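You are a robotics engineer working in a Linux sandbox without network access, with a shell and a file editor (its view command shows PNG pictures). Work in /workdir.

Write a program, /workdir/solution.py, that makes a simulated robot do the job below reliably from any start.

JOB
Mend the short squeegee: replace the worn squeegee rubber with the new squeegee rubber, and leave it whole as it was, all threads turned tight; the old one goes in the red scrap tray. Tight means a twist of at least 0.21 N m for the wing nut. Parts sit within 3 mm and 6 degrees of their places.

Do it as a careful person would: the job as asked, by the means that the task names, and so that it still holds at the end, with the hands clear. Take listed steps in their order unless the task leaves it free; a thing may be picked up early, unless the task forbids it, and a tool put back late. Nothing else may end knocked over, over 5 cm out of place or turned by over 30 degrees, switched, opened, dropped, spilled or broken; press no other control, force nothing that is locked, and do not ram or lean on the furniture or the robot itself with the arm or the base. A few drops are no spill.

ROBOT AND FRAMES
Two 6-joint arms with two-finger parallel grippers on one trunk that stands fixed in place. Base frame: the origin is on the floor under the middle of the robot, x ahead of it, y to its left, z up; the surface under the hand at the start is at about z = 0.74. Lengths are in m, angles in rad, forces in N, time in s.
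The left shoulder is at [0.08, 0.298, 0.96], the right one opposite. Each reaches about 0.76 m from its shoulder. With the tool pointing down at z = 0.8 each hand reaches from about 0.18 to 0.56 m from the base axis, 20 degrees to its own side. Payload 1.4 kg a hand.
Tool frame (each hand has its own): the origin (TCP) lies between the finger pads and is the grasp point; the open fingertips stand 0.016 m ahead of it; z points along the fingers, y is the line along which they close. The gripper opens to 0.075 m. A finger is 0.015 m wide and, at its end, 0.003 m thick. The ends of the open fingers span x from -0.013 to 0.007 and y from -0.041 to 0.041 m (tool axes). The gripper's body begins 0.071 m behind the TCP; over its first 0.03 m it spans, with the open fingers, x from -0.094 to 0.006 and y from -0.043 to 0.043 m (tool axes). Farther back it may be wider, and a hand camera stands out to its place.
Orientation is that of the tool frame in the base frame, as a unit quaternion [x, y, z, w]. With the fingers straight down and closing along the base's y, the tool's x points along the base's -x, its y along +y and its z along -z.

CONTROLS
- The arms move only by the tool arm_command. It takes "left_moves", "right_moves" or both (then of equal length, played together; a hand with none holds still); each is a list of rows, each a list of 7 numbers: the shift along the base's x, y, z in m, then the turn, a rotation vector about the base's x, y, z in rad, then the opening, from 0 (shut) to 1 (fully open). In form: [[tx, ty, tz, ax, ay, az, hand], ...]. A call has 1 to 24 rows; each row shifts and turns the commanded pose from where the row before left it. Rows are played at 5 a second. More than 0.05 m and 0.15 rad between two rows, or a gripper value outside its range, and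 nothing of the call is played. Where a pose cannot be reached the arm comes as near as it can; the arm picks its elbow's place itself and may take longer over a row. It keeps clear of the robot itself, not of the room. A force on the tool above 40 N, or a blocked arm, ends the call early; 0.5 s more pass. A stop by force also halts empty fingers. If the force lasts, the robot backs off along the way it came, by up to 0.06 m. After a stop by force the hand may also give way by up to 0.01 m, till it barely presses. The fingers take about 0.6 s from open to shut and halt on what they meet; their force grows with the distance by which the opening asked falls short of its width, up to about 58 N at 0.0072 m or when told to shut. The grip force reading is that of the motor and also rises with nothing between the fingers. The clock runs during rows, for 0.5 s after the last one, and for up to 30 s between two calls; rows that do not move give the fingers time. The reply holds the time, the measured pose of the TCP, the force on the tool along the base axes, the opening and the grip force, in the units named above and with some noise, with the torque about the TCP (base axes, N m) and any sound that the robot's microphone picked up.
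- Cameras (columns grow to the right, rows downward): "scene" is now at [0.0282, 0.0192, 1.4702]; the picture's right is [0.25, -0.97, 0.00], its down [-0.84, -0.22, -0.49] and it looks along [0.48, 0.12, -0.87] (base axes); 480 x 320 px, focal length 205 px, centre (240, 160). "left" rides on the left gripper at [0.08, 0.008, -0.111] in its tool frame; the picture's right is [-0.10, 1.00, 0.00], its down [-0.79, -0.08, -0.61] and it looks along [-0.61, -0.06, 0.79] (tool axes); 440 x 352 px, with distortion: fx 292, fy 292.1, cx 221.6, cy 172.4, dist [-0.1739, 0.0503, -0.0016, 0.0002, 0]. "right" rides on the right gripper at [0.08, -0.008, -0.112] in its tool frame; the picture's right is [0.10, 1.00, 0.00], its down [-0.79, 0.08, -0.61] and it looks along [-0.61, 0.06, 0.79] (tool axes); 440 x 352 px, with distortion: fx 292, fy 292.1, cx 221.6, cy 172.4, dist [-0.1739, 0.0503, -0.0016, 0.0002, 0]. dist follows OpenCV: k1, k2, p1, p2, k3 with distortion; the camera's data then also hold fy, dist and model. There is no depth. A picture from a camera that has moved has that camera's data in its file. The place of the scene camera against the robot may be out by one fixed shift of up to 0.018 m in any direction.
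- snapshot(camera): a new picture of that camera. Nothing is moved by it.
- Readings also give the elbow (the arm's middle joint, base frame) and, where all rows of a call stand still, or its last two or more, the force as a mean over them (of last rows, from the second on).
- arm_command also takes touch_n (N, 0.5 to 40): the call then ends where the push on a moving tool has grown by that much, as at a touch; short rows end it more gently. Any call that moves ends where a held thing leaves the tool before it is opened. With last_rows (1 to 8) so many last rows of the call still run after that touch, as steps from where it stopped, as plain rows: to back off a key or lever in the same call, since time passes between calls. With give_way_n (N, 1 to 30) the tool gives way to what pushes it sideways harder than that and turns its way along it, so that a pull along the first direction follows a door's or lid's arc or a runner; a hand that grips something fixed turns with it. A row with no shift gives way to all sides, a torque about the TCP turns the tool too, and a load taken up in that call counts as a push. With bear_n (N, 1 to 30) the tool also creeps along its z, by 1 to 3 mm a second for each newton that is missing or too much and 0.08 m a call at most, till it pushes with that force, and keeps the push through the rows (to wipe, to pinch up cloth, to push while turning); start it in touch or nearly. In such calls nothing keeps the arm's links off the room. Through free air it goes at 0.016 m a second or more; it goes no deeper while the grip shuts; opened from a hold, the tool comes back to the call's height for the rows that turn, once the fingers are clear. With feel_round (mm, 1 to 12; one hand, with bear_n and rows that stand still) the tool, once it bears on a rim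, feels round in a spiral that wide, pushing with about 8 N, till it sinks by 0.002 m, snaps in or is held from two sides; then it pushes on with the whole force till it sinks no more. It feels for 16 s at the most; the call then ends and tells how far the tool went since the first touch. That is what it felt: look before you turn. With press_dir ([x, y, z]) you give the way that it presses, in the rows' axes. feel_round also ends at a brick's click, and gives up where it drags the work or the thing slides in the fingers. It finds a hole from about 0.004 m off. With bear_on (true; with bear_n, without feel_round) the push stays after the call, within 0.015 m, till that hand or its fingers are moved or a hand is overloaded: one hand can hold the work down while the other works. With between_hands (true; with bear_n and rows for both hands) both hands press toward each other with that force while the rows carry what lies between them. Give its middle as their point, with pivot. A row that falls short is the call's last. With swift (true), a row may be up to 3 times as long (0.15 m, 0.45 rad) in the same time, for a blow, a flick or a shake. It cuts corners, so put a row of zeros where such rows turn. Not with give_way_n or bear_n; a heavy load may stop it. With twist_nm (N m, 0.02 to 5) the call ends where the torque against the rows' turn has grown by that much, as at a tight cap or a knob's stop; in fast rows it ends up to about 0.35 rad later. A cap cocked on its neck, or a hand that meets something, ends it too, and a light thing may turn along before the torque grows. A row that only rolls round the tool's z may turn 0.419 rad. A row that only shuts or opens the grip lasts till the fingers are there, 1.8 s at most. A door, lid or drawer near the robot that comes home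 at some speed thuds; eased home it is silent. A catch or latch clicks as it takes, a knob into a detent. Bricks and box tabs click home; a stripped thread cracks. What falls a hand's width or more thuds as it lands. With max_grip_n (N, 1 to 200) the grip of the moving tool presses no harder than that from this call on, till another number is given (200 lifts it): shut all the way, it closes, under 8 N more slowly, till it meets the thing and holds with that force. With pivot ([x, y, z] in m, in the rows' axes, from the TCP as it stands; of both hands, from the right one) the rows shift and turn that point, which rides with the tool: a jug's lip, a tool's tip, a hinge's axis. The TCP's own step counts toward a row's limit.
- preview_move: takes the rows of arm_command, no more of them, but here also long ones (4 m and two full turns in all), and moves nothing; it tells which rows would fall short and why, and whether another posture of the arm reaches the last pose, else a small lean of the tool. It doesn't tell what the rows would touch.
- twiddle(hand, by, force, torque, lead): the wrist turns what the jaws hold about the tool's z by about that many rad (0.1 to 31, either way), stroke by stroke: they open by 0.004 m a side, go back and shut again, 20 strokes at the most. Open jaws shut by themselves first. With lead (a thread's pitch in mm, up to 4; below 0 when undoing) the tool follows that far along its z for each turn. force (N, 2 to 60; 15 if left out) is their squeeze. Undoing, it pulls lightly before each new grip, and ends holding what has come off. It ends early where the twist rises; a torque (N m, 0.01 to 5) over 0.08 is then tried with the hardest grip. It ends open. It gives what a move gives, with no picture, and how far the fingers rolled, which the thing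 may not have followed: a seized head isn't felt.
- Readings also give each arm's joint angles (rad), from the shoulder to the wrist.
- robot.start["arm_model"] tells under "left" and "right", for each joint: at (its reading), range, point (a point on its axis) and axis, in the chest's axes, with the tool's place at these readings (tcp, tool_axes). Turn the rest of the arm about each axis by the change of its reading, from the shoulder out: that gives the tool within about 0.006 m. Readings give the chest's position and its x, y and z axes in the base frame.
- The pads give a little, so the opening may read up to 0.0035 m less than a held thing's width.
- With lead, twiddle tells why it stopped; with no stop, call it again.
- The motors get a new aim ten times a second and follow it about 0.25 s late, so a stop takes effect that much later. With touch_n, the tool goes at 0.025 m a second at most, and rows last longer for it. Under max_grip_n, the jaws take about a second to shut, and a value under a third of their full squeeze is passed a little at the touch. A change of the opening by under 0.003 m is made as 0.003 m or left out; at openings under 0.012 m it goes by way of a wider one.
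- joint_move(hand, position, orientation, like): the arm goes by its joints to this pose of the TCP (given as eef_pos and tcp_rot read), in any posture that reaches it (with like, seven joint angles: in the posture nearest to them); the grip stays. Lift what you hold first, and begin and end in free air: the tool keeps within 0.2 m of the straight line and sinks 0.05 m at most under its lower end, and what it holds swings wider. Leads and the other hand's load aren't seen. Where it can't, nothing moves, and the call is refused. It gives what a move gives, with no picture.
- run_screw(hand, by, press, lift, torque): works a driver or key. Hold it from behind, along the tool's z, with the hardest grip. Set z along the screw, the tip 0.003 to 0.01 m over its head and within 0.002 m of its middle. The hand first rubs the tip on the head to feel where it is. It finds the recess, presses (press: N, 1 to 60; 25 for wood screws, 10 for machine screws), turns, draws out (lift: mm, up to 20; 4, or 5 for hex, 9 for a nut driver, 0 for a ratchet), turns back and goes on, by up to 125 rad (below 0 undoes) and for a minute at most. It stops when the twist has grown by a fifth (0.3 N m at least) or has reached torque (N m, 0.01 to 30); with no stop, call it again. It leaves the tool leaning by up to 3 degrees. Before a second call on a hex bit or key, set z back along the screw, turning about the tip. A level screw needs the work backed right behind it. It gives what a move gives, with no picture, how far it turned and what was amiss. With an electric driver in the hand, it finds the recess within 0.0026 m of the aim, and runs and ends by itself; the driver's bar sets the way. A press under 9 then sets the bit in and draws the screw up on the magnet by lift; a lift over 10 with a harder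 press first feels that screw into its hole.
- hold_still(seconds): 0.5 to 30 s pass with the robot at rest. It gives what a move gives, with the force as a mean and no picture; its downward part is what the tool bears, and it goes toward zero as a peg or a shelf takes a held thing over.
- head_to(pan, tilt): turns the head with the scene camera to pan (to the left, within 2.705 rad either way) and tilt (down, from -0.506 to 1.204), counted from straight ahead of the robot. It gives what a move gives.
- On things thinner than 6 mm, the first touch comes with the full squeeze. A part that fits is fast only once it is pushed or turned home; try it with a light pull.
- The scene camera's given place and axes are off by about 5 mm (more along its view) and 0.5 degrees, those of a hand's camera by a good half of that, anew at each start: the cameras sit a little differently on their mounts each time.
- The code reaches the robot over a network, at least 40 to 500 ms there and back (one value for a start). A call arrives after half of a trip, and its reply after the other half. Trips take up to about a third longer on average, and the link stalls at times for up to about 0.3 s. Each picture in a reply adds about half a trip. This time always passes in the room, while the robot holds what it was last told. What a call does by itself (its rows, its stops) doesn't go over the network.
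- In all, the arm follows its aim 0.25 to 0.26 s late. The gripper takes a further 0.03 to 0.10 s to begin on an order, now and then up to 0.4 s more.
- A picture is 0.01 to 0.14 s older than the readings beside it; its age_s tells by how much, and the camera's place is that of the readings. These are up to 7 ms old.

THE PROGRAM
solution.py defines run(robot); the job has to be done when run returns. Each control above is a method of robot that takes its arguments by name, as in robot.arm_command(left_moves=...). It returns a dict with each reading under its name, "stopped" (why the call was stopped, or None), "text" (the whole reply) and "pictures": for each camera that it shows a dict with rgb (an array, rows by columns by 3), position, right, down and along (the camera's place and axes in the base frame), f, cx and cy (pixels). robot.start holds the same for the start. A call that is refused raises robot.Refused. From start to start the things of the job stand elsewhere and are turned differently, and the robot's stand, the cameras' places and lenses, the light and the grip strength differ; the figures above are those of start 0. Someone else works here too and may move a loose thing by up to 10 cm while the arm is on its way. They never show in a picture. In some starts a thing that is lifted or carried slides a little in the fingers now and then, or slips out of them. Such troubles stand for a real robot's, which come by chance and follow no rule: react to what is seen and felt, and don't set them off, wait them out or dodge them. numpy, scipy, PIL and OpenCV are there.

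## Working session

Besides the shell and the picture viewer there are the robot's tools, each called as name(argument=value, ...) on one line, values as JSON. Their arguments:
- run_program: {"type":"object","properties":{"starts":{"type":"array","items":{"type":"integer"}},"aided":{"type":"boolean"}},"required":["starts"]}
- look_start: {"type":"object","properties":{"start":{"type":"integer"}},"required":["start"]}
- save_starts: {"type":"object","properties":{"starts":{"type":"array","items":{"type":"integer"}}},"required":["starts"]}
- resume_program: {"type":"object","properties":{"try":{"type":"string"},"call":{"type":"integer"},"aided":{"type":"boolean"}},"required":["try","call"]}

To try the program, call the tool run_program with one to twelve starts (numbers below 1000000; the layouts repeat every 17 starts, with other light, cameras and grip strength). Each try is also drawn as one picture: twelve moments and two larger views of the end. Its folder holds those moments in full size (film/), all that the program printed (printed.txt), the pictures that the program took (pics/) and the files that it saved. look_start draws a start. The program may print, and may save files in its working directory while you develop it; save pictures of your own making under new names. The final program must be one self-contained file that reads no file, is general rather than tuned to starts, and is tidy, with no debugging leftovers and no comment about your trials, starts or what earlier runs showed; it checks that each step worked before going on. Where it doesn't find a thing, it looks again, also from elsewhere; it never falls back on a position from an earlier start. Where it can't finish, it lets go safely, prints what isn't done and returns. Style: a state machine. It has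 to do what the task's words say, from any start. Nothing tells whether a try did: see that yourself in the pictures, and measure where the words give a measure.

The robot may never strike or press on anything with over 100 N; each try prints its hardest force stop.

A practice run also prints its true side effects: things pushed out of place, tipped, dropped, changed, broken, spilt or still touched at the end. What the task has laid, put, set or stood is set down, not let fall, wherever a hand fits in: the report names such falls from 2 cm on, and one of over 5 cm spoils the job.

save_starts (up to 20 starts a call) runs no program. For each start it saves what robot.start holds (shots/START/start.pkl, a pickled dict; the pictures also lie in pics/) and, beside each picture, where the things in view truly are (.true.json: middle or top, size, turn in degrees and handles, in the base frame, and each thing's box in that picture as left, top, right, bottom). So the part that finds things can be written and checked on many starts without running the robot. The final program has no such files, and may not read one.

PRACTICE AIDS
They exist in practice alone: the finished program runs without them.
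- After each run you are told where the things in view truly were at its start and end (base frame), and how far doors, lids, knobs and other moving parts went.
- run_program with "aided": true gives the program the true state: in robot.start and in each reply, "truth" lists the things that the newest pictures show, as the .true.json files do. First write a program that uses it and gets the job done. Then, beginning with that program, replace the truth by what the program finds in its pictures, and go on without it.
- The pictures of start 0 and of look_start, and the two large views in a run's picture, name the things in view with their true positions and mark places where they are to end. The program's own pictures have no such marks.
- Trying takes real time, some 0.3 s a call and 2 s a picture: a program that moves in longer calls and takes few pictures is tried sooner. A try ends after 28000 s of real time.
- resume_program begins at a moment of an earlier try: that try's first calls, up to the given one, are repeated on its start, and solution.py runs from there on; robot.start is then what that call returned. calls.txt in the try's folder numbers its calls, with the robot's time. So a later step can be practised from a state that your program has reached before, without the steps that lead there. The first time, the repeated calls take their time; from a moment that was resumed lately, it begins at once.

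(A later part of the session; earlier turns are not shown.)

```bash
cd /workdir; cat src/f_parts.py; cat devlib.py
```

```text
# ---------------------------------------------------------------- the parts

class Grip:
    """How a hand holds a part: at which point of it, how turned against it, and how leaning."""

    def __init__(self, hand, point, angle, lean, cost):
        self.hand, self.point, self.angle, self.lean, self.cost = hand, point, angle, lean, cost

    def pose(self, T, above=0.0):
        p = apply(T, self.point) + (0, 0, above)
        return np.r_[p, self.hand.bearing(p) + wrap(yaw_of(T) + self.angle - self.hand.bearing(p)), self.lean]


class Slab:
    """The clamp bar or a rubber. Its frame T lies on its underside, midway between its holes."""
    LYING = np.array([0.004, 0.006, 0.004, 0.06, 0.1, 0.05])
    NUDGED = np.array([0.003, 0.003, 1e-5, 1e-4, 1e-4, 0.03])

    def __init__(self, name, colour, half, hole_x=0.0, z=0.0):
        self.name, self.colour, self.half = name, colour, half
        self.width, self.height = 2 * half[0], 2 * half[2]
        self.opening = self.width + 0.016
        self.middle = frame((-hole_x, 0, half[2]))
        self.T = frame((0, 0, z))
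        self.lost = False
        self.held = None

    def grips(self, hand):
        """Across its width and a little toward the camera, which then sees both ends."""
        return [Grip(hand, (self.middle[0, 3], side * offset, GRIP_HEIGHT), -side * np.pi / 2, lean * DEG, cost)
                for side in (-1, 1) for offset, lean, cost in ((0.018, 10, 0), (0.018, 17, 0.01), (0.03, 17, 0.02), (0.03, 24, 0.03))]

    def cover(self, view):
        return view.cover(self.T @ self.middle, -self.half - 0.001, self.half + 0.001)

    def shade(self, view):
        """An image that is high on this part."""
        if self.colour == "dark":
            return darkness(view)
        return 200 * (view.greenness + (view.warmth / 2 if self.colour == "orange" else 0))

    def fit(self, views, T, spread, reaches=(10, 8, 6, 4, 2, 2)):
        """The frame near T at which the outline fits the pictures, and the share of it that was found."""
        shots = [(v, self.shade(v), box_shape(v, self.half), v.hidden) for v in views]
        x, share = fit_outline(shots, lambda y: T @ twist(y) @ self.middle, spread, reaches)
        return T @ twist(x), share

    def seek(self, views, z, reach, swing):
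        """The rough frame of the part at the height z, within reach and swing of where it was, and its fit."""
        pattern, top, fit = slab_pattern(self.colour, self.half), self.T @ self.middle, 0.0
        for far, wide, step, notch in ((reach, swing, 0.002, 3 * DEG), (0.006, 3 * DEG, 0.001, DEG)):
            yaws = yaw_of(top) + np.arange(-wide, wide + 1e-6, notch)
            top, fit = find_pattern(views, z + self.height, top[:2, 3], far, yaws, pattern, step)
        return top @ frame((0, 0, -self.half[2])) @ inv(self.middle), fit

    def turned(self, T):
        return T @ self.middle @ flat_frame(0, 0, 0, np.pi) @ inv(self.middle)

    def spot(self, views, reach=0.14):
        """Finds the part in the pictures. Tells whether it did."""
        near, fit = self.seek(views, self.T[2, 3], 0.012, 6 * DEG)
        found = []
        if fit > 0.4 and not self.lost:
            T, share = self.fit(views, self.T, self.LYING)
            found += [(T, share + 0.05), self.fit(views, near, self.LYING, (20, 14, 10, 6, 4, 2, 2))]
        if not found or max(share for _, share in found) < 0.6 or self.seek(views, self.T[2, 3], reach, np.pi / 2)[1] > fit + 0.1:
            for z in (0.0, 0.008, 0.016, 0.03):
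                rough, fit = self.seek(views, z, reach, np.pi / 2)
                if fit > 0.4:
                    found.append(self.fit(views, rough, self.LYING * 2, (20, 14, 10, 6, 4, 2, 2)))
        T, share = max(found, key=lambda f: f[1], default=(None, 0))
        if share < 0.45:
            return False
        if self.middle[0, 3] and (self.lost or apart(T, self.T) > 0.02):
            T = min((T, self.turned(T)), key=lambda F: self.light_in_holes(views, F))
        self.T, self.lost = T, False
        return True

    def light_in_holes(self, views, T):
        holes = apply(T, [(0, s * STUD_Y, self.height - 0.001) for s in (-1, 1)])
        return sum(sample(cv2.erode(v.lightness, disk(2)), v.pixels(holes)[None]).sum() for v in views)

    def take(self, view):
        """Notes how the part sits in the fingers that have just shut on it."""
        floor = min((0.0, 0.008, PLATE_TOP, RUBBER_TOP), key=lambda z: abs(z - self.T[2, 3]))
        if tilt_of(self.T) < 2 * DEG and abs(floor - self.T[2, 3]) < 0.002:
            self.T, _ = self.fit([view], flat_frame(*self.T[:2, 3], floor, yaw_of(self.T)), self.NUDGED)
        else:
            self.T, _ = self.fit([view], self.T, self.LYING)
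        self.held = inv(view.tool) @ self.T

    def edges(self, eye):
        """The edges of its top, of its holes and of the end that faces eye."""
        (x, y, _), m, top = self.half, self.middle[0, 3], self.height
        return np.vstack([line_edges((m - x, s * y, z), (m + x, s * y, z), 10) for s, z in ((-1, top), (1, top), (np.sign(eye[1]), 0))]
                         + [line_edges((m + s * x, -y, top), (m + s * x, y, top), 10) for s in (-1, 1)]
                         + [circle_edges(0, s * STUD_Y, top, 0.0036, 14) for s in (-1, 1)])

    def follow(self, view):
        """Looks how far the part has sunk and swung between the fingers, and allows for it. Tells whether its seat is known."""
        guess, pivot = view.tool @ self.held, inv(self.held)[:3, 3] + (0, 0, 0.002)
        shots = [(view, self.edges(apply(inv(guess), view.eye)) - np.r_[pivot, 0, 0, 0])]
        (T, fit), (shifted, better) = (match_edges(shots, guess @ frame(pivot), (0, along, 0.003, 0.25, 0, 0), (1, 0.002, 0.001, 0.02, 1, 1))
                                       for along in (0, 0.012))
        known = fit > max(0.4, better - 0.07)
        if better > 0.4:
            self.held = inv(view.tool) @ (T if known else shifted) @ frame(-pivot)
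        self.T = view.tool @ self.held
        print(f"follow {self.name} {(gap(self.T, guess) * np.repeat([1000, 1 / DEG], 3)).round(1)} {fit:.2f} {better:.2f}")
        return known


class Tray(Slab):
    """The scrap tray. It stands level, and is told by its red silhouette."""

    def __init__(self):
        super().__init__("scrap tray", "red", TRAY_HALF)

    def fit(self, views, T):
        """The frame near T whose box holds all the red, with only red within its rim; and the fit in the worst picture."""
        seen = [(1 - v.hidden) * (1 - v.colour("orange")) for v in views]
        red = [v.colour("red") * s for v, s in zip(views, seen)]
        other = [s - r for s, r in zip(seen, red)]

        def totals(images, F, foot=0.0, margin=0.0):
            x, y = self.half[:2] + margin
            return np.array([image[v.cover(F, (-x, -y, foot), (x, y, self.height)) > 0].sum() for v, image in zip(views, images)])

        moves = np.stack(np.meshgrid(*[(0, 1, -1)] * 3), -1).reshape(-1, 3)
        for step in (0.016, 0.008, 0.004, 0.002, 0.001):
            for _ in range(12):
                frames = [T @ flat_frame(x, y, 0, 10 * yaw) for x, y, yaw in moves * step]
                gain = np.array([(totals(red, F) - totals(other, F, self.height)).sum() for F in frames])
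                best = np.argmax(gain - 3000 * step * abs(moves).sum(1))
                T = frames[best]
                if best == 0:
                    break
        whole = totals(red, T, margin=0.03) + totals(other, T, self.height)
        return T, min((totals(red, T) / np.maximum(whole, 1))[whole > 3000], default=0.0)

    def spot(self, views, reach=0.14):
        T, fit = self.fit(views, self.T)
        if self.lost or fit < 0.8:
            T, fit = self.fit(views, self.seek(views, 0.0, reach, np.pi / 2)[0])
        if fit > 0.75:
            self.T, self.lost = T, False
        return fit > 0.75

    def holds(self, slab):
        corners = apply(inv(self.T) @ slab.T @ slab.middle, [slab.half * (a, b, 1) for a in (-1, 1) for b in (-1, 1)])
        return not slab.lost and (abs(corners[:, :2]) < self.half[:2]).all() and corners[:, 2].max() < self.height


class Nut:
    """A wing nut. Its frame T lies under its hub, with x along the wings."""
    EDGES = nut_edges()
    name, width, height, opening = "wing nut", 0.0125, 0.019, 0.03

    def __init__(self, end):
        self.end = end
        self.T = flat_frame(0, end * STUD_Y, BAR_TOP, np.pi / 2)
        self.lost = False
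        self.held = self.twin = None

    def grips(self, hand):
        """By the hub, with the wings between the fingers."""
        return [Grip(hand, (0, 0, GRIP_HEIGHT), angle, lean * DEG, cost) for angle in (0, np.pi) for lean, cost in ((10, 0), (16, 0.01))]

    def cover(self, view):
        return view.cover(self.T, (-0.016, -0.007, 0), (0.016, 0.007, self.height))

    def match(self, views, T, reach, swing, rise=0.0):
        return match_edges([(v, self.EDGES) for v in views], T, (*np.broadcast_to(reach, 2), rise, 0, 0, swing),
                           (0.001, 0.001, 0.001, 1, 1, 0.15))

    def hubs(self, view, z, reach):
        """The likeliest places of a hub that stands at the height z, away from the studs and the other nut."""
        steps = np.arange(-reach, reach, 0.001)
        P = np.stack(np.meshgrid(self.T[0, 3] + steps, self.T[1, 3] + steps, z), -1).reshape(-1, 3)
        free = view.inside(view.pixels(P), 12) & (np.linalg.norm(P[:, :2] - self.twin.T[:2, 3], axis=1) > 0.014)
        for s in (-1, 1):
            free &= np.linalg.norm(P[:, :2] - view.hit(view.pixels([(0, s * STUD_Y, STUD_TOP)]), z + HUB_TOP)[:, :2], axis=1) > 0.005
        frames, fit = np.tile(np.eye(4), (free.sum(), 1, 1)), np.zeros(len(P), np.float32)
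        frames[:, :3, 3] = P[free]
        fit[free] = np.concatenate([[]] + [edge_fit(view, self.EDGES[:44:2], frames[k:k + 4000]) for k in range(0, len(frames), 4000)])
        peaks = np.flatnonzero((fit == cv2.dilate(fit.reshape(len(steps), -1), disk(5)).ravel()) & (fit > 0.25))
        return P[peaks[np.argsort(-fit[peaks])][:8]]

    def spot(self, views, reach=0.14):
        """Finds the nut in the pictures: where it was, on its stud, or upright somewhere near."""
        on_stud = flat_frame(0, self.end * STUD_Y, THREAD_START, yaw_of(self.T))
        T, fit = self.match(views, self.T, 0.004, np.pi / 2)
        if self.lost or fit < 0.3:
            found = [self.match(views, on_stud, 0.003, np.pi / 2)]
            found += [self.match(views, flat_frame(*p, yaw_of(self.T)), 0.001, np.pi / 2)
                      for z in (-0.009, 0.0, PLATE_TOP, RUBBER_TOP, BAR_TOP) for p in self.hubs(views[-1], z, reach)]
            T, fit = max(found, key=lambda f: f[1])
            if fit < 0.36:
                return False
        self.T, self.lost = T, False
        return True

    def seat(self, view, reach, swing=0.0):
        """The nut's frame between the fingers, sought within reach and swing of where it was taken, and its fit."""
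        T = view.tool @ self.held
        edges = held_nut_edges(np.sign(apply(inv(T), view.eye)[0]))
        return match_edges([(view, edges)], T, (reach, 0, 0, 0, swing, 0), (reach / 8, 1, 1, 1, 0.05, 1))

    def take(self, view):
        self.held = inv(view.tool) @ self.T
        self.held[1, 3] = 0
        print("take", (gap(self.seat(view, 0.0007)[0], view.tool @ self.held) * 1000).round(2), self.seat(view, 0.0007)[1])
        self.T = self.seat(view, 0.0007)[0]
        self.held = inv(view.tool) @ self.T

    def follow(self, view):
        """Tells whether the nut still sits in the fingers as it was taken."""
        self.T = view.tool @ self.held
        T, fit = self.seat(view, 0.005, 0.4)
        print(f"follow nut {(gap(T, self.T) * np.repeat([1000, 1 / DEG], 3)).round(1)} {self.seat(view, 0.0007)[1]:.2f} {fit:.2f}")
        return self.seat(view, 0.0007)[1] > fit - 0.15


class Holder:
    """The squeegee's holder; it has a little play between its cleats."""

    def __init__(self):
        self.T = np.eye(4)

    def stud(self, end, z=0.0):
        return self.T @ frame((0, end * STUD_Y, z))

    def spot(self, views, ends, foot):
        """Finds the studs that show from the height foot up, in pictures from two sides. Tells whether it did."""
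        shots = [(v, np.vstack([stud_edges(v.eye - (0, end * STUD_Y, 0), foot) + (0, end * STUD_Y, 0, 0, 0, 0) for end in ends]))
                 for v in views]
        T, fit = match_edges(shots, np.eye(4), (0.003, 0.003, 0, 0, 0, 0.02 * (len(ends) > 1)), (0.0005, 0.0005, 1, 1, 1, 0.01))
        print(f"studs {ends}: {(T[:2, 3] * 1000).round(2)} {yaw_of(T) / DEG:.2f} fit {fit:.2f}")
        if fit > 0.25:
            self.T = T
        return fit > 0.25
import sys, pickle, time, traceback, builtins, os, glob
sys.path.insert(0,'/workdir')
import numpy as np
np.set_printoptions(suppress=True,linewidth=170,precision=2)
import core
from core import *
_f=open('dev.txt','w')
SPY=[None]
def log(*a,end='\n'):
    _f.write((f'[{SPY[0].n}] ' if SPY[0] and log.fresh else '')+' '.join(str(x) for x in a)+end); _f.flush(); log.fresh=end=='\n'
log.fresh=True
core.print=log
class Spy:
    def __init__(s,robot): s._r=robot; s.start=robot.start; s.Refused=robot.Refused; s.n=0; s.truth=None; s.clock=0; SPY[0]=s; s.pics=0
    def __getattr__(s,name):
        f=getattr(s._r,name)
        def g(**kw):
            r=f(**kw); s.n+=1
            if r.get('truth'): s.truth=r['truth']
            if r.get('pictures'): s.pics+=1
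            s.clock=r.get('clock',s.clock)
            if r.get('stopped'): log('STOP',r['stopped'],r['text'][:200].replace('\n',' '))
            for k in r:
                if 'sound' in k or 'heard' in k: log('SOUND',r[k])
            return r
        return g
U=np.repeat([1e3,1/DEG],3)
def PP(T): return np.r_[T[:3,3]*1e3,turn_of(T[:3,:3])/DEG]
def things(robot,*names):
    return [(t['name'][:9],[round(x*1000) for x in t['centre']],round(t['yaw']),t['tilt']) for t in (robot.truth or []) if 'centre' in t and any(n in t['name'] for n in names)]
def attach(job,robot):
    job.robot=robot
    for h in job.hands: h.robot=robot
def slim(v):
    import copy
    v=copy.copy(v); v.log=v.warmth=v.greenness=v.lightness=v.tensor=None; return v
def fat(v):
    v.log = np.log(v.rgb.astype(np.float32) + 8); soft = cv2.GaussianBlur(v.log, (0, 0), 0.8)
    v.warmth = soft[..., 0] - soft[..., 2]; v.greenness = soft[..., 1] - (soft[..., 0] + soft[..., 2]) / 2; v.lightness = soft.mean(2); return v
def save(job,name):
    r=job.robot; job.calls=r.n; attach(job,None)
    views=job.board.views; sights=[h.sights for h in job.hands]
    if len(glob.glob('s_*.pkl')): 
        job.board.views=[]
        for h in job.hands: h.sights=[]
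    pickle.dump(job,open(name,'wb')); attach(job,r); job.board.views=views
    for h,s in zip(job.hands,sights): h.sights=s
def load(path,robot):
    job=pickle.load(open(path,'rb')); attach(job,robot); robot.n=job.calls; return job
VIEWS=[]
_look=Cell.look
def look(self,hand):
    v=_look(self,hand); VIEWS.append((self.robot.n,getattr(self,'state',''),hand.side,slim(v)))
    log('   look',hand.side[0],'' if v.sure else 'UNSURE',v.tool[:3,3]*1e3,'miss',hand.miss()*U,'F',hand.force,'w',hand.width,things(self.robot,*WATCH.get(self.state,('nut',))) if self.robot.truth else '')
    return v
WATCH={'remove_bar':('bar','holder'),'scrap_old':('worn','holder','tray'),'fit_new':('new','holder'),'fit_bar':('bar','new','holder')}
Cell.look=look
def drive(robot,path=None,until=None,patch=None):
    robot=Spy(robot); t=time.time()
    try:
        job=load(path,robot) if path else Job(robot)
        if patch: patch(job)
        while job.state in job.STEPS and job.state!=until:
            log('=== STATE',job.state,job.nut.end,'clock',robot.clock,'pics',robot.pics,'real %.0f'%(time.time()-t))
            job.step()
            save(job,f's_{robot.n}.pkl')
        if job.state!=until: job.finish()
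        log('=== END',job.state,'clock',robot.clock,'pics',robot.pics,'real %.0f'%(time.time()-t),job.failures)
        print(job.state,job.failures)
    except Exception: log(traceback.format_exc()); print('EXC')
    pickle.dump(VIEWS,open('views.pkl','wb'))
```

```bash
cd /workdir; cat src/b_view.py src/c_board.py
```

```text
# ---------------------------------------------------------------- pictures

class View:
    """A picture and the pose T of its camera."""

    def __init__(self, picture):
        self.rgb = np.asarray(picture["rgb"])
        self.h, self.w = self.rgb.shape[:2]
        self.f = np.array([picture["f"], picture.get("fy", picture["f"])], float)
        self.c = np.array([picture["cx"], picture["cy"]], float) - 0.5
        self.dist = np.array(picture.get("dist", np.zeros(5)), float)
        axes = np.array([picture["right"], picture["down"], picture["along"]], float).T
        self.read = frame(picture["position"], Rotation.from_matrix(axes).as_matrix())
        self.T = self.read
        self.log = np.log(self.rgb.astype(np.float32) + 8)
        soft = cv2.GaussianBlur(self.log, (0, 0), 0.8)
        self.warmth = soft[..., 0] - soft[..., 2]
        self.greenness = soft[..., 1] - (soft[..., 0] + soft[..., 2]) / 2
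        self.lightness = soft.mean(2)
        self.tone = self.wood = self.tensor = self.tool = None
        self.sure = False
        self.hidden = np.zeros((self.h, self.w), np.uint8)

    @property
    def eye(self):
        return self.T[:3, 3]

    def gradients(self):
        """The products xx, xy and yy of the colour gradient."""
        if self.tensor is None:
            soft = cv2.GaussianBlur(self.log, (0, 0), 0.7)
            grey = soft.mean(2, keepdims=True)
            gx, gy = (cv2.Sobel(np.concatenate([grey, 2 * (soft - grey)], 2), -1, *d) / 8 for d in ((1, 0), (0, 1)))
            self.tensor = np.stack([(gx * gx).sum(2), (gx * gy).sum(2), (gy * gy).sum(2)], -1)
        return self.tensor

    def lens(self, Q):
        z = np.maximum(Q[..., 2], 1e-3)
        x, y = Q[..., 0] / z, Q[..., 1] / z
        k1, k2, p1, p2, k3 = self.dist.tolist()
        r2 = np.minimum(x * x + y * y, 2.5)
        k = 1 + r2 * (k1 + r2 * (k2 + r2 * k3))
        u = x * k + 2 * p1 * x * y + p2 * (r2 + 2 * x * x)
        v = y * k + p1 * (r2 + 2 * y * y) + 2 * p2 * x * y
        (fx, fy), (cx, cy) = self.f.tolist(), self.c.tolist()
        return np.stack([u * fx + cx, v * fy + cy], -1)

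    def pixels(self, P):
        return self.lens((np.asarray(P) - self.eye) @ self.T[:3, :3])

    def inside(self, uv, margin=0):
        return (uv >= margin).all(-1) & (uv < np.array([self.w, self.h]) - 1 - margin).all(-1)

    def rays(self, uv):
        K = np.array([[self.f[0], 0, self.c[0]], [0, self.f[1], self.c[1]], [0, 0, 1]])
        n = cv2.undistortPointsIter(np.asarray(uv, float).reshape(-1, 1, 2), K, self.dist, None, None,
                                    (cv2.TERM_CRITERIA_COUNT, 20, 0)).reshape(-1, 2)
        return np.c_[n, np.ones(len(n))] @ self.T[:3, :3].T

    def hit(self, uv, z=0.0):
        d = self.rays(uv)
        return self.eye + d * ((z - self.eye[2]) / d[:, 2])[:, None]

    def grid(self, plane, shape, step):
        """Pixels of a grid that starts at the origin of the frame plane and runs along its x and y."""
        M = (inv(self.T) @ plane).astype(np.float32)
        i = np.arange(shape[0], dtype=np.float32)[:, None, None] * step
        j = np.arange(shape[1], dtype=np.float32)[None, :, None] * step
        return self.lens(M[:3, 3] + i * M[:3, 0] + j * M[:3, 1]).astype(np.float32)

    def slide(self, P):
        """How the board points P under fixed pixels move when the camera is nudged."""
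        d = P - self.eye
        J = np.concatenate([np.tile(np.eye(3), (len(d), 1, 1)), np.cross(d[:, None], np.eye(3))], 2)
        return J[:, :2] - (d[:, :2] / d[:, 2:])[:, :, None] * J[:, 2:]

    def cover(self, T, lo, hi):
        """Mask of the box from lo to hi in the frame T."""
        axes = [np.linspace(a, b, n) for a, b, n in zip(lo, hi, (5, 7, 2))]
        uv = self.pixels(apply(T, np.stack(np.meshgrid(*axes), -1).reshape(-1, 3)))
        mask = np.zeros((self.h, self.w), np.uint8)
        cv2.fillConvexPoly(mask, cv2.convexHull(np.clip(uv, -2000, 2000).round().astype(np.int32)), 1)
        return mask

    def tone_at(self, P):
        """The typical colour of the picture at the points P."""
        uv = self.pixels(P)
        u, v = uv[self.inside(uv)].round().astype(int).T
        lit = self.lightness[v, u] > np.percentile(self.lightness[v, u], 80) - 0.5
        return np.array([np.median(c[v, u][lit]) for c in (self.warmth, self.greenness, self.lightness)])

    def mark_wood(self, margin=0.0):
        """Marks the bare board with its specks."""
        warm, green, light = self.tone
        m = (abs(self.warmth - warm) < 0.17) & (abs(self.greenness - green) < 0.07) & (self.lightness > light - 0.9)
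        m = cv2.morphologyEx(m.astype(np.uint8), cv2.MORPH_OPEN, disk(2))
        _, label, stats, _ = cv2.connectedComponentsWithStats(1 - m, connectivity=4)
        speck = stats[:, cv2.CC_STAT_AREA] < 700
        speck[0] = True
        grow = np.array([margin, margin, 0])
        m = speck[label].astype(np.uint8) * (1 - self.cover(np.eye(4), HOLDER_BOX[0] - grow, HOLDER_BOX[1] + grow))
        m[[0, -1]] = m[:, [0, -1]] = 0
        self.wood = cv2.erode(m, disk(3))

    def colour(self, name):
        """How much each pixel has that colour, from 0 to 1, judged against the board's tone."""
        warm, green, light = (c - t for c, t in zip((self.warmth, self.greenness, self.lightness), self.tone))
        if name == "dark":
            return ramp(light, -0.55, -1.0) * ramp(warm, 0.35, 0.1) * ramp(green, 0.25, 0.1)
        if name == "green":
            return ramp(green, 0.15, 0.4)
        if name == "red":
            return ramp(green, -0.14, -0.26)
        return ramp(warm, 0.2, 0.45) * ramp(green, -0.25, -0.12)


def find_pattern(views, z, centre, reach, yaws, patches, step=0.002):
    """Finds a flat pattern at the height z. A patch is (colour, weight, x from, x to, half length).

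    Returns its frame and how well it fits, 1 at best."""
    rim = int(np.ceil(max(max(abs(p[2]), abs(p[3]), p[4]) for p in patches) / step)) + 1
    n = int(reach / step) + rim
    plane = frame((centre[0] - n * step, centre[1] - n * step, z))
    seen, colours = 0, {p[0]: 0 for p in patches}
    for view in views:
        uv = view.grid(plane, (2 * n + 1, 2 * n + 1), step)
        weight = cv2.remap(1 - view.hidden.astype(np.float32), uv, None, cv2.INTER_NEAREST)
        seen = seen + weight
        for name in colours:
            colours[name] = colours[name] + weight * cv2.remap(view.colour(name), uv, None, cv2.INTER_LINEAR)
    layers = {name: c / np.maximum(seen, 1) for name, c in colours.items()}
    layers["seen"] = np.minimum(seen, 1)
    best, m = (-np.inf, None), 2 * (n - rim) + 1
    for yaw in yaws:
        M = cv2.getRotationMatrix2D((n, n), -yaw / DEG, 1)
        sums = {name: cv2.integral(cv2.warpAffine(layer, M, seen.shape)) for name, layer in layers.items()}
        fit = 0
        for name, weight, x0, x1, half in patches:
            a, b, c, d = (rim + int(round(e / step + 0.5 + 1e-6)) for e in (x0, x1, -half, half))
            total, area = (S[b:b + m, d:d + m] - S[a:a + m, d:d + m] - S[b:b + m, c:c + m] + S[a:a + m, c:c + m]
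                           for S in (sums[name], sums["seen"]))
            size = (b - a) * (d - c)
            fit = fit + weight * (total + 0.25 * (size - area)) / size
        i, j = np.unravel_index(np.argmax(fit), fit.shape)
        if fit[i, j] > best[0]:
            best = (fit[i, j], flat_frame(centre[0], centre[1], z, yaw) @ frame(((i + rim - n) * step, (j + rim - n) * step, 0)))
    return best[1], best[0]


def slab_pattern(colour, half, border=0.008):
    """A rectangle of one colour with none of it round about."""
    x, y = half[:2]
    ratio = (x + border) * (y + border) / (x * y)
    return [(colour, 1 + 0.5 / (ratio - 1), -x, x, y), (colour, -0.5 * ratio / (ratio - 1), -x - border, x + border, y + border)]


SQUEEGEE_PATTERN = [("dark", 0.4, -0.011, 0.011, 0.08), ("orange", 0.5, -0.034, -0.011, 0.08),
                    ("orange", 0.4, 0.035, 0.059, 0.08), ("orange", -0.3, -0.011, 0.03, 0.08),
                    ("orange", -0.6, -0.06, 0.085, 0.12), ("dark", -0.5, -0.06, 0.085, 0.12)]


def box_outline(eye, half, step=0.003):
    """Points along the outline of a box about the origin as seen from eye, with directions and inner points."""
    points, along = [], []
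    for k in range(3):
        a, b = (i for i in range(3) if i != k)
        for sa in (-1, 1):
            for sb in (-1, 1):
                if (sa * eye[a] > half[a]) != (sb * eye[b] > half[b]):
                    q = np.zeros((max(2, int(2 * half[k] / step)), 3))
                    q[:, k] = np.linspace(-1, 1, len(q)) * (half[k] - 0.002)
                    q[:, a], q[:, b] = sa * half[a], sb * half[b]
                    points.append(q)
                    along.append(np.tile(np.eye(3)[k], (len(q), 1)))
    points, along = np.vstack(points), np.vstack(along)
    return points, along, points * along


def finger_outline(width):
    """The same for the two fingertips, from the point between them, in the tool's axes."""
    edges = [((5.8, 0.7, 0), (5.8, 1.9, 0), 3), ((5.8, 2.9, -2), (5.8, 5.5, -16), 12),
             ((3.8, 0, 0), (-3.9, 0, 0), 7), ((-7.6, 0, -2), (-23.1, 0.4, -20), 12)]
    points = np.vstack([np.linspace(a, b, n) for a, b, n in edges]) / 1000 + (0, width / 2 + 0.0003, 0)
    along = np.vstack([np.tile(unit(np.subtract(b, a)), (n, 1)) for a, b, n in edges])
    inner = np.tile((0, width / 2 + 0.002, -0.01), (len(points), 1))
    return tuple(np.vstack([a, a * (1, -1, 1)]) for a in (points, along, inner))


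def outline_pixels(view, T, outline):
    """Pixels and outward normals of an outline that is given in the frame T."""
    points, along, inner = outline
    uv = view.pixels(apply(T, points))
    normal = unit((view.pixels(apply(T, points + along * 1e-4)) - uv)[:, ::-1] * (1, -1))
    return uv, normal * np.sign(((uv - view.pixels(apply(T, inner))) * normal).sum(1))[:, None]


def find_edges(image, uv, normal, reach, least):
    """Along each normal, the place where the image falls most steeply."""
    d = np.arange(-reach - 1.5, reach + 1.6, 0.5)
    side = normal[:, ::-1] * (1, -1)
    profile = sum(sample(image, (uv + side * k)[:, None] + normal[:, None] * d[:, None]) for k in (-1, 0, 1)) / 3
    fall, d = (profile[:, :-4] - profile[:, 4:]) / 2, d[2:-2]
    k = np.argmax(fall[:, 1:-1] * (1 - 0.4 * (d[1:-1] / (reach + 1)) ** 2), 1) + 1
    a, b, c = (fall[np.arange(len(k)), k + i] for i in (-1, 0, 1))
    offset = d[k] + 0.5 * np.clip((a - c) / np.minimum(2 * (a - 2 * b + c), -1e-9), -1, 1)
    return uv + normal * offset[:, None], (b > least) & (b >= a) & (b >= c)


def fit_outline(shots, place, spread, reaches, least=4.0):
    """Fits an outline to the edges in pictures.

    A shot is (view, image that is high inside the outline, outline as a function of the frame, hidden
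    pixels or None); place gives the frame from parameters that are expected within spread of zero.
    Returns the parameters and the share of the outline in view that was found."""
    x = np.zeros(len(spread) + 1)
    for reach in reaches:
        seen, expected = [], 0
        for view, image, shape, hidden in shots:
            outline = shape(place(x))
            uv, normal = outline_pixels(view, place(x), outline)
            visible = view.inside(uv, 3)
            if hidden is not None:
                visible &= sample(hidden, uv[None])[0] == 0
            edge, ok = find_edges(image, uv, normal, reach, least)
            ok &= visible
            expected += visible.sum()
            seen.append((view, outline[0][ok], edge[ok], normal[ok]))

        def misses(y):
            T = place(y)
            return np.concatenate([((v.pixels(apply(T, P)) - e) * n).sum(1) + y[-1] for v, P, e, n in seen])

        scale, prior = max(0.3, reach / 8), np.r_[spread, 0.3]
        for _ in range(4):
            r = misses(x)
            J = np.stack([(misses(x + e) - r) / 1e-3 for e in np.diag(prior) * 1e-3], 1)
            w = 1 / (1 + (r / scale) ** 2) / (2 * scale) ** 2
            x = x - prior * np.linalg.solve((J.T * w) @ J + np.eye(len(x)), (J.T * w) @ r + x / prior)
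    return x[:-1], (abs(misses(x)) < 0.8).sum() / max(expected, 20)


def box_shape(view, half):
    return lambda T: box_outline(apply(inv(T), view.eye), half)


def darkness(view):
    return -np.minimum(view.rgb.max(2), 130).astype(np.float32)


def circle_edges(x, y, z, radius, n):
    a = (np.arange(n) + 0.5) * 2 * np.pi / n
    return np.c_[x + radius * np.cos(a), y + radius * np.sin(a), z + 0 * a, -np.sin(a), np.cos(a), 0 * a]


def line_edges(a, b, n):
    a, b = np.array(a, float), np.array(b, float)
    return np.c_[a + (np.arange(n)[:, None] + 0.5) / n * (b - a), np.tile(unit(b - a), (n, 1))]


def nut_edges():
    """Points and directions of the edges on a wing nut's upper side; its wings lie along x."""
    edges = [circle_edges(0, 0, HUB_TOP, 0.0065, 28), circle_edges(0, 0, HUB_TOP, 0.003, 16)]
    for s in (-1, 1):
        root, peak, end = (np.array([s * r, 0, z]) for r, z in ((0.0055, HUB_TOP), (0.0112, 0.0187), (0.0152, 0.0177)))
        side = np.array([0, 0.0018, 0])
        edges += [line_edges(a + t, b + t, n) for a, b, n in ((root, peak, 4), (peak, end, 3)) for t in (side, -side)]
        edges += [line_edges(a - side, a + side, 2) for a in (peak, end)]
    return np.vstack(edges)


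def held_nut_edges(near):
    """Those edges of a nut between the fingers that run across its wings; near is the camera's side of it along x."""
    top, bottom = circle_edges(0, 0, HUB_TOP, 0.0065, 48), circle_edges(0, 0, 0, 0.0065, 48)
    beside = (abs(top[:, 1]) > 0.002) & (abs(top[:, 1]) < 0.0055)
    return np.vstack([top[beside], bottom[beside & (bottom[:, 0] * near > 0)]]
                     + [line_edges((-near * x, -0.0015, z), (-near * x, 0.0015, z), 5) for x, z in ((0.0112, 0.0187), (0.0152, 0.0177))])


def stud_edges(eye, foot):
    """The same for a stud that shows from the height foot up, as seen from eye."""
    side = 0.003 * unit(np.cross(eye, (0, 0, 1)))
    rim, base = circle_edges(0, 0, STUD_TOP - 0.0007, 0.003, 20), circle_edges(0, 0, foot, 0.0033, 16)
    return np.vstack([circle_edges(0, 0, STUD_TOP, 0.0023, 8), rim[rim[:, :2] @ eye[:2] < 0], base[base[:, :2] @ eye[:2] > 0]]
                     + [line_edges(t + (0, 0, foot + 0.001), t + (0, 0, STUD_TOP - 0.001), 10) for t in (side, -side)])


def edge_fit(view, edges, frames):
    """How clearly the edges show, from 0 to 1, with the thing in each of the frames."""
    M = (inv(view.T) @ frames).astype(np.float32)
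    points, along = (edges[:, k:k + 3].astype(np.float32) @ M[:, :3, :3].transpose(0, 2, 1) for k in (0, 3))
    points += M[:, None, :3, 3]
    uv = view.lens(points)
    t = unit(view.lens(points + along * np.float32(1e-3)) - uv)
    J = cv2.remap(view.gradients(), uv, None, cv2.INTER_CUBIC)
    across = J[..., 0] * t[..., 1] ** 2 - 2 * J[..., 1] * t[..., 0] * t[..., 1] + J[..., 2] * t[..., 0] ** 2
    across, askew = np.sqrt(np.maximum([across, J[..., 0] + J[..., 2] - across], 0))
    seen = cv2.remap(1 - view.hidden, uv, None, cv2.INTER_NEAREST)
    return (seen * (across - askew) / (across + askew + 0.05)).sum(1) / np.maximum(seen.sum(1), 0.7 * len(edges))


def match_edges(shots, T, reach, step):
    """Seeks a thing within reach of the frame T: shifts and turns about its own axes.

    A shot is (view, edges). Returns the best frame and its fit."""
    reach, step = np.array(reach, float), np.array(step, float)
    best, counts = np.zeros(6), np.round(reach / step)
    for _ in range(7):
        X = best + np.stack(np.meshgrid(*(np.arange(-n, n + 1) for n in counts)), -1).reshape(-1, 6) * step
        frames = np.tile(np.eye(4), (len(X), 1, 1))
        frames[:, :3, 3], frames[:, :3, :3] = X[:, :3], Rotation.from_rotvec(X[:, 3:]).as_matrix()
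        frames = T @ frames
        fit = np.concatenate([np.mean([edge_fit(view, edges, frames[k:k + 4000]) for view, edges in shots], 0)
                              for k in range(0, len(X), 4000)])
        k = np.argmax(fit)
        best, counts, step = X[k], np.sign(reach), step * 0.6
    return frames[k], fit[k]


# ---------------------------------------------------------------- the board as a landmark

class Board:
    """A top view of the board's grain and specks, made from the hands' pictures; it tells where a camera is."""
    STEP, BLOCK, BLOCKS = 0.0007, 16, (30, 74)
    CORNER = np.array([-0.2, -0.41, 0.0])

    def __init__(self):
        self.views = []
        self.map = None
        i, j = np.meshgrid(*((np.arange(n) + 0.5) * self.BLOCK - 0.5 for n in self.BLOCKS), indexing="ij")
        self.centres = self.CORNER + np.stack([i, j, 0 * i], -1) * self.STEP

    def top_view(self, view):
        """The fine pattern of the wood in a picture, where it is valid, and its first block; or None."""
        uv = view.pixels(self.centres)
        seen = (cv2.remap(view.wood, uv.astype(np.float32), None, cv2.INTER_NEAREST) > 0)
        seen &= np.linalg.norm(self.centres - view.eye, axis=-1) < 0.45
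        if not seen.any():
            return None
        at = np.argwhere(seen)
        lo, hi = np.maximum(at.min(0) - 1, 0), np.minimum(at.max(0) + 2, self.BLOCKS)
        uv = view.grid(frame(self.CORNER + np.r_[lo, 0] * self.BLOCK * self.STEP), (hi - lo) * self.BLOCK, self.STEP)
        mask = cv2.remap(view.wood, uv, None, cv2.INTER_NEAREST).astype(np.float32)
        image = cv2.remap(view.log, uv, None, cv2.INTER_LINEAR) * mask[..., None]
        fine, broad = (cv2.GaussianBlur(image, (0, 0), s) / np.maximum(cv2.GaussianBlur(mask, (0, 0), s), 1e-3)[..., None]
                       for s in (1.3, 4.0))
        return (fine - broad) * mask[..., None], cv2.erode(mask, disk(3)), lo

    def shifts(self, A, B):
        """Block by block, the normal equations for the shift between two top views; or None."""
        if A is None or B is None:
            return None
        lo = np.maximum(A[2], B[2])
        size = np.minimum(*(X[2] + np.array(X[1].shape) // self.BLOCK for X in (A, B))) - lo
        if size.min() < 1:
            return None
        cut_a, cut_b = (tuple(slice(s * self.BLOCK, (s + n) * self.BLOCK) for s, n in zip(lo - X[2], size)) for X in (A, B))
        mask, a, b = A[1][cut_a] * B[1][cut_b], A[0][cut_a], B[0][cut_b]
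        if mask.sum() < 2000:
            return None

        def mean(X):
            X = X[..., 0] + X[..., 1] + X[..., 2] if X.ndim == 3 else X
            return cv2.resize(X * mask, size[::-1].tolist(), interpolation=cv2.INTER_AREA).astype(float)

        filled, aa, bb = mean(mask), mean(a * a), mean(b * b)
        likeness = mean(a * b) / np.sqrt(aa * bb + 1e-14)
        ka, kb = (np.kron((e + 1e-7) ** -0.5, np.ones((self.BLOCK,) * 2)).astype(np.float32)[..., None] for e in (aa, bb))
        gx, gy = ((cv2.Sobel(a, -1, *d) * ka + cv2.Sobel(b, -1, *d) * kb) / 16 for d in ((0, 1), (1, 0)))
        diff, ok = a * ka - b * kb, (filled > 0.3) & (likeness > 0.55)
        if ok.sum() < 8:
            return None
        weight, xy = (filled * 6 / (1.02 - likeness))[ok, None], mean(gx * gy)
        H = np.stack([mean(gx * gx), xy, xy, mean(gy * gy)], -1)[ok] * weight / self.STEP ** 2
        r = np.stack([mean(gx * diff), mean(gy * diff)], -1)[ok] * weight / self.STEP
        return self.centres[tuple((np.argwhere(ok) + lo).T)], H.reshape(-1, 2, 2), r, ok.sum() / (filled > 0.3).sum()

    @staticmethod
    def solve(terms, spread, pull):
        """Robust least squares over terms (columns, J, H, r), with a prior toward pull."""
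        x = np.zeros(len(spread))
        for _ in range(4):
            A, g = np.diag(spread ** -2.0), pull / spread ** 2
            for columns, J, H, r in terms:
                e = r - np.einsum("nab,nb->na", H, J @ x[columns])
                miss = (e * np.linalg.solve(H + 1e3 * np.eye(2), e[..., None])[..., 0]).sum(1)
                Jw = J / (1 + miss / (2 * np.median(miss) + 1))[:, None, None]
                A[np.ix_(columns, columns)] += np.einsum("nai,naj->ij", Jw, H @ J)
                g[columns] += np.einsum("nai,na->i", Jw, r)
            x = np.linalg.solve(A, g)
        return x

    def draw(self):
        shape = tuple(n * self.BLOCK for n in self.BLOCKS)
        total, weights = np.zeros(shape + (3,), np.float32), np.zeros(shape, np.float32)
        for view in self.views:
            image, mask, lo = self.top_view(view)
            blocks = tuple(slice(s, s + n // self.BLOCK) for s, n in zip(lo, mask.shape))
            cut = tuple(slice(s.start * self.BLOCK, s.stop * self.BLOCK) for s in blocks)
            d = np.linalg.norm(self.centres[blocks] - view.eye, axis=-1)
            sharp = cv2.resize(((view.eye[2] / d) ** 2 * (0.25 / d) ** 4).astype(np.float32), mask.shape[::-1])
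            weight = sharp * mask * cv2.blur(mask, (9, 9))
            total[cut] += image * weight[..., None]
            weights[cut] += weight
        self.map = total / np.maximum(weights, 1e-9)[..., None], (weights > 0).astype(np.float32), np.zeros(2, int)

    def match_specks(self, view, reach):
        """Corrects the camera's pose roughly, from specks that are sought within reach."""
        top = self.top_view(view)
        if top is None:
            return
        image, mask, known, known_mask = (cv2.resize(X, None, fx=0.5, fy=0.5, interpolation=cv2.INTER_AREA)
                                          for X in (top[0] * top[1][..., None], top[1], *self.map[:2]))
        lo, pad, h = top[2] * self.BLOCK // 2, int(reach / self.STEP / 2) + 1, 8
        known = cv2.copyMakeBorder(known, pad, pad, pad, pad, cv2.BORDER_CONSTANT, value=0)
        corner = cv2.cornerMinEigenVal(image.mean(2), 7) * (cv2.blur(mask, (9, 9)) > 0.9) * (cv2.blur(mask, (17, 17)) > 0.7)
        corner *= known_mask[lo[0]:lo[0] + mask.shape[0], lo[1]:lo[1] + mask.shape[1]] > 0.5
        corner[:h] = corner[-h - 1:] = corner[:, :h] = corner[:, -h - 1:] = 0
        peaks = np.argwhere((corner == cv2.dilate(corner, disk(6))) & (corner > 0))
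        pairs = []
        for i, j in sorted(peaks.tolist(), key=lambda p: -corner[p[0], p[1]])[:60]:
            patch, (a, b) = image[i - h:i + h + 1, j - h:j + h + 1], lo + (i, j)
            window = known[a - h:a + h + 1 + 2 * pad, b - h:b + h + 1 + 2 * pad]
            energy = cv2.boxFilter((window ** 2).sum(2), -1, (2 * h + 1,) * 2, normalize=False)[h:-h, h:-h]
            own = (patch ** 2).sum()
            fit = cv2.matchTemplate(window, patch, cv2.TM_CCORR) / np.sqrt(np.maximum(energy, 0.3 * own) * own)
            _, best, _, (db, da) = cv2.minMaxLoc(fit)
            if best > 0.55:
                pairs.append(((a, b, -0.25), (a + da - pad, b + db - pad, -0.25)))
        if len(pairs) < 6:
            return
        here, there = self.CORNER + (np.array(pairs).transpose(1, 0, 2) * 2 + 0.5) * self.STEP
        _, agree = cv2.estimateAffine2D(here[:, :2] * 1e3, there[:, :2] * 1e3, ransacReprojThreshold=1.5 + reach * 80)
        if agree is None or agree.sum() < 6:
            return
        weight, uv, moved = agree[:, 0].astype(float), view.pixels(here), np.zeros(6)
        firm = np.repeat([2 / reach, 0.5 / reach], 3) ** 2
        for k in range(8):
            P = view.hit(uv)
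            miss, J = (there - P)[:, :2] / 0.001, view.slide(P) / 0.001
            if k > 1:
                weight = 1 / (1 + (miss ** 2).sum(1) / 2) ** 2
            d = np.linalg.solve(np.einsum("n,nai,naj->ij", weight, J, J) + np.diag(firm),
                                np.einsum("n,nai,na->i", weight, J, miss) - moved * firm)
            view.T, moved = nudged(view.T, d), moved + d

    def locate(self, view, reach):
        """Finds the camera's pose from a guess that is good to about reach. Tells whether it did."""
        for r in (reach, 0.008) if reach > 0.012 else (reach,):
            view.mark_wood(0.002 + r / 4)
            self.match_specks(view, r)
        view.mark_wood(0.002)
        moved = np.zeros(6)
        for _ in range(10):
            found = self.shifts(self.top_view(view), self.map)
            if found is None:
                return False
            J = view.slide(found[0])
            d = self.solve([(np.arange(6), J, *found[1:3])], np.repeat([0.003, 0.015], 3), -moved)
            view.T, moved = nudged(view.T, d), moved + d
            if abs(J @ d).mean() < 1.5e-5:
                break
        view.quality = len(found[0]), found[3]
        return len(found[0]) >= 30 and found[3] > 0.6

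    def adjust(self, rounds):
        """Makes the poses of all the map's pictures agree with each other."""
        n = len(self.views)
        for _ in range(rounds if n > 1 else 0):
            tops, terms = [self.top_view(v) for v in self.views], []
            for a in range(n):
                for b in range(a):
                    found = self.shifts(tops[a], tops[b])
                    if found is not None:
                        J = np.concatenate([self.views[a].slide(found[0]), -self.views[b].slide(found[0])], 2)
                        terms.append((np.r_[6 * a:6 * a + 6, 6 * b:6 * b + 6], J, *found[1:3]))
            x = self.solve(terms, np.tile(np.repeat([0.01, 0.05], 3), n), np.zeros(6 * n)).reshape(n, 6)
            for view, d in zip(self.views, x):
                view.T = nudged(view.T, d)
            if abs(x[:, :3]).max() < 1e-4:
                break
        self.draw()

    def rebase(self, origin, scale=1.0):
        """Makes the frame origin the work frame, and scale the unit of length."""
        for view in self.views:
            view.T = inv(origin) @ view.T
            view.T[:3, 3] /= scale
            view.mark_wood(0.002)
        self.draw()
```

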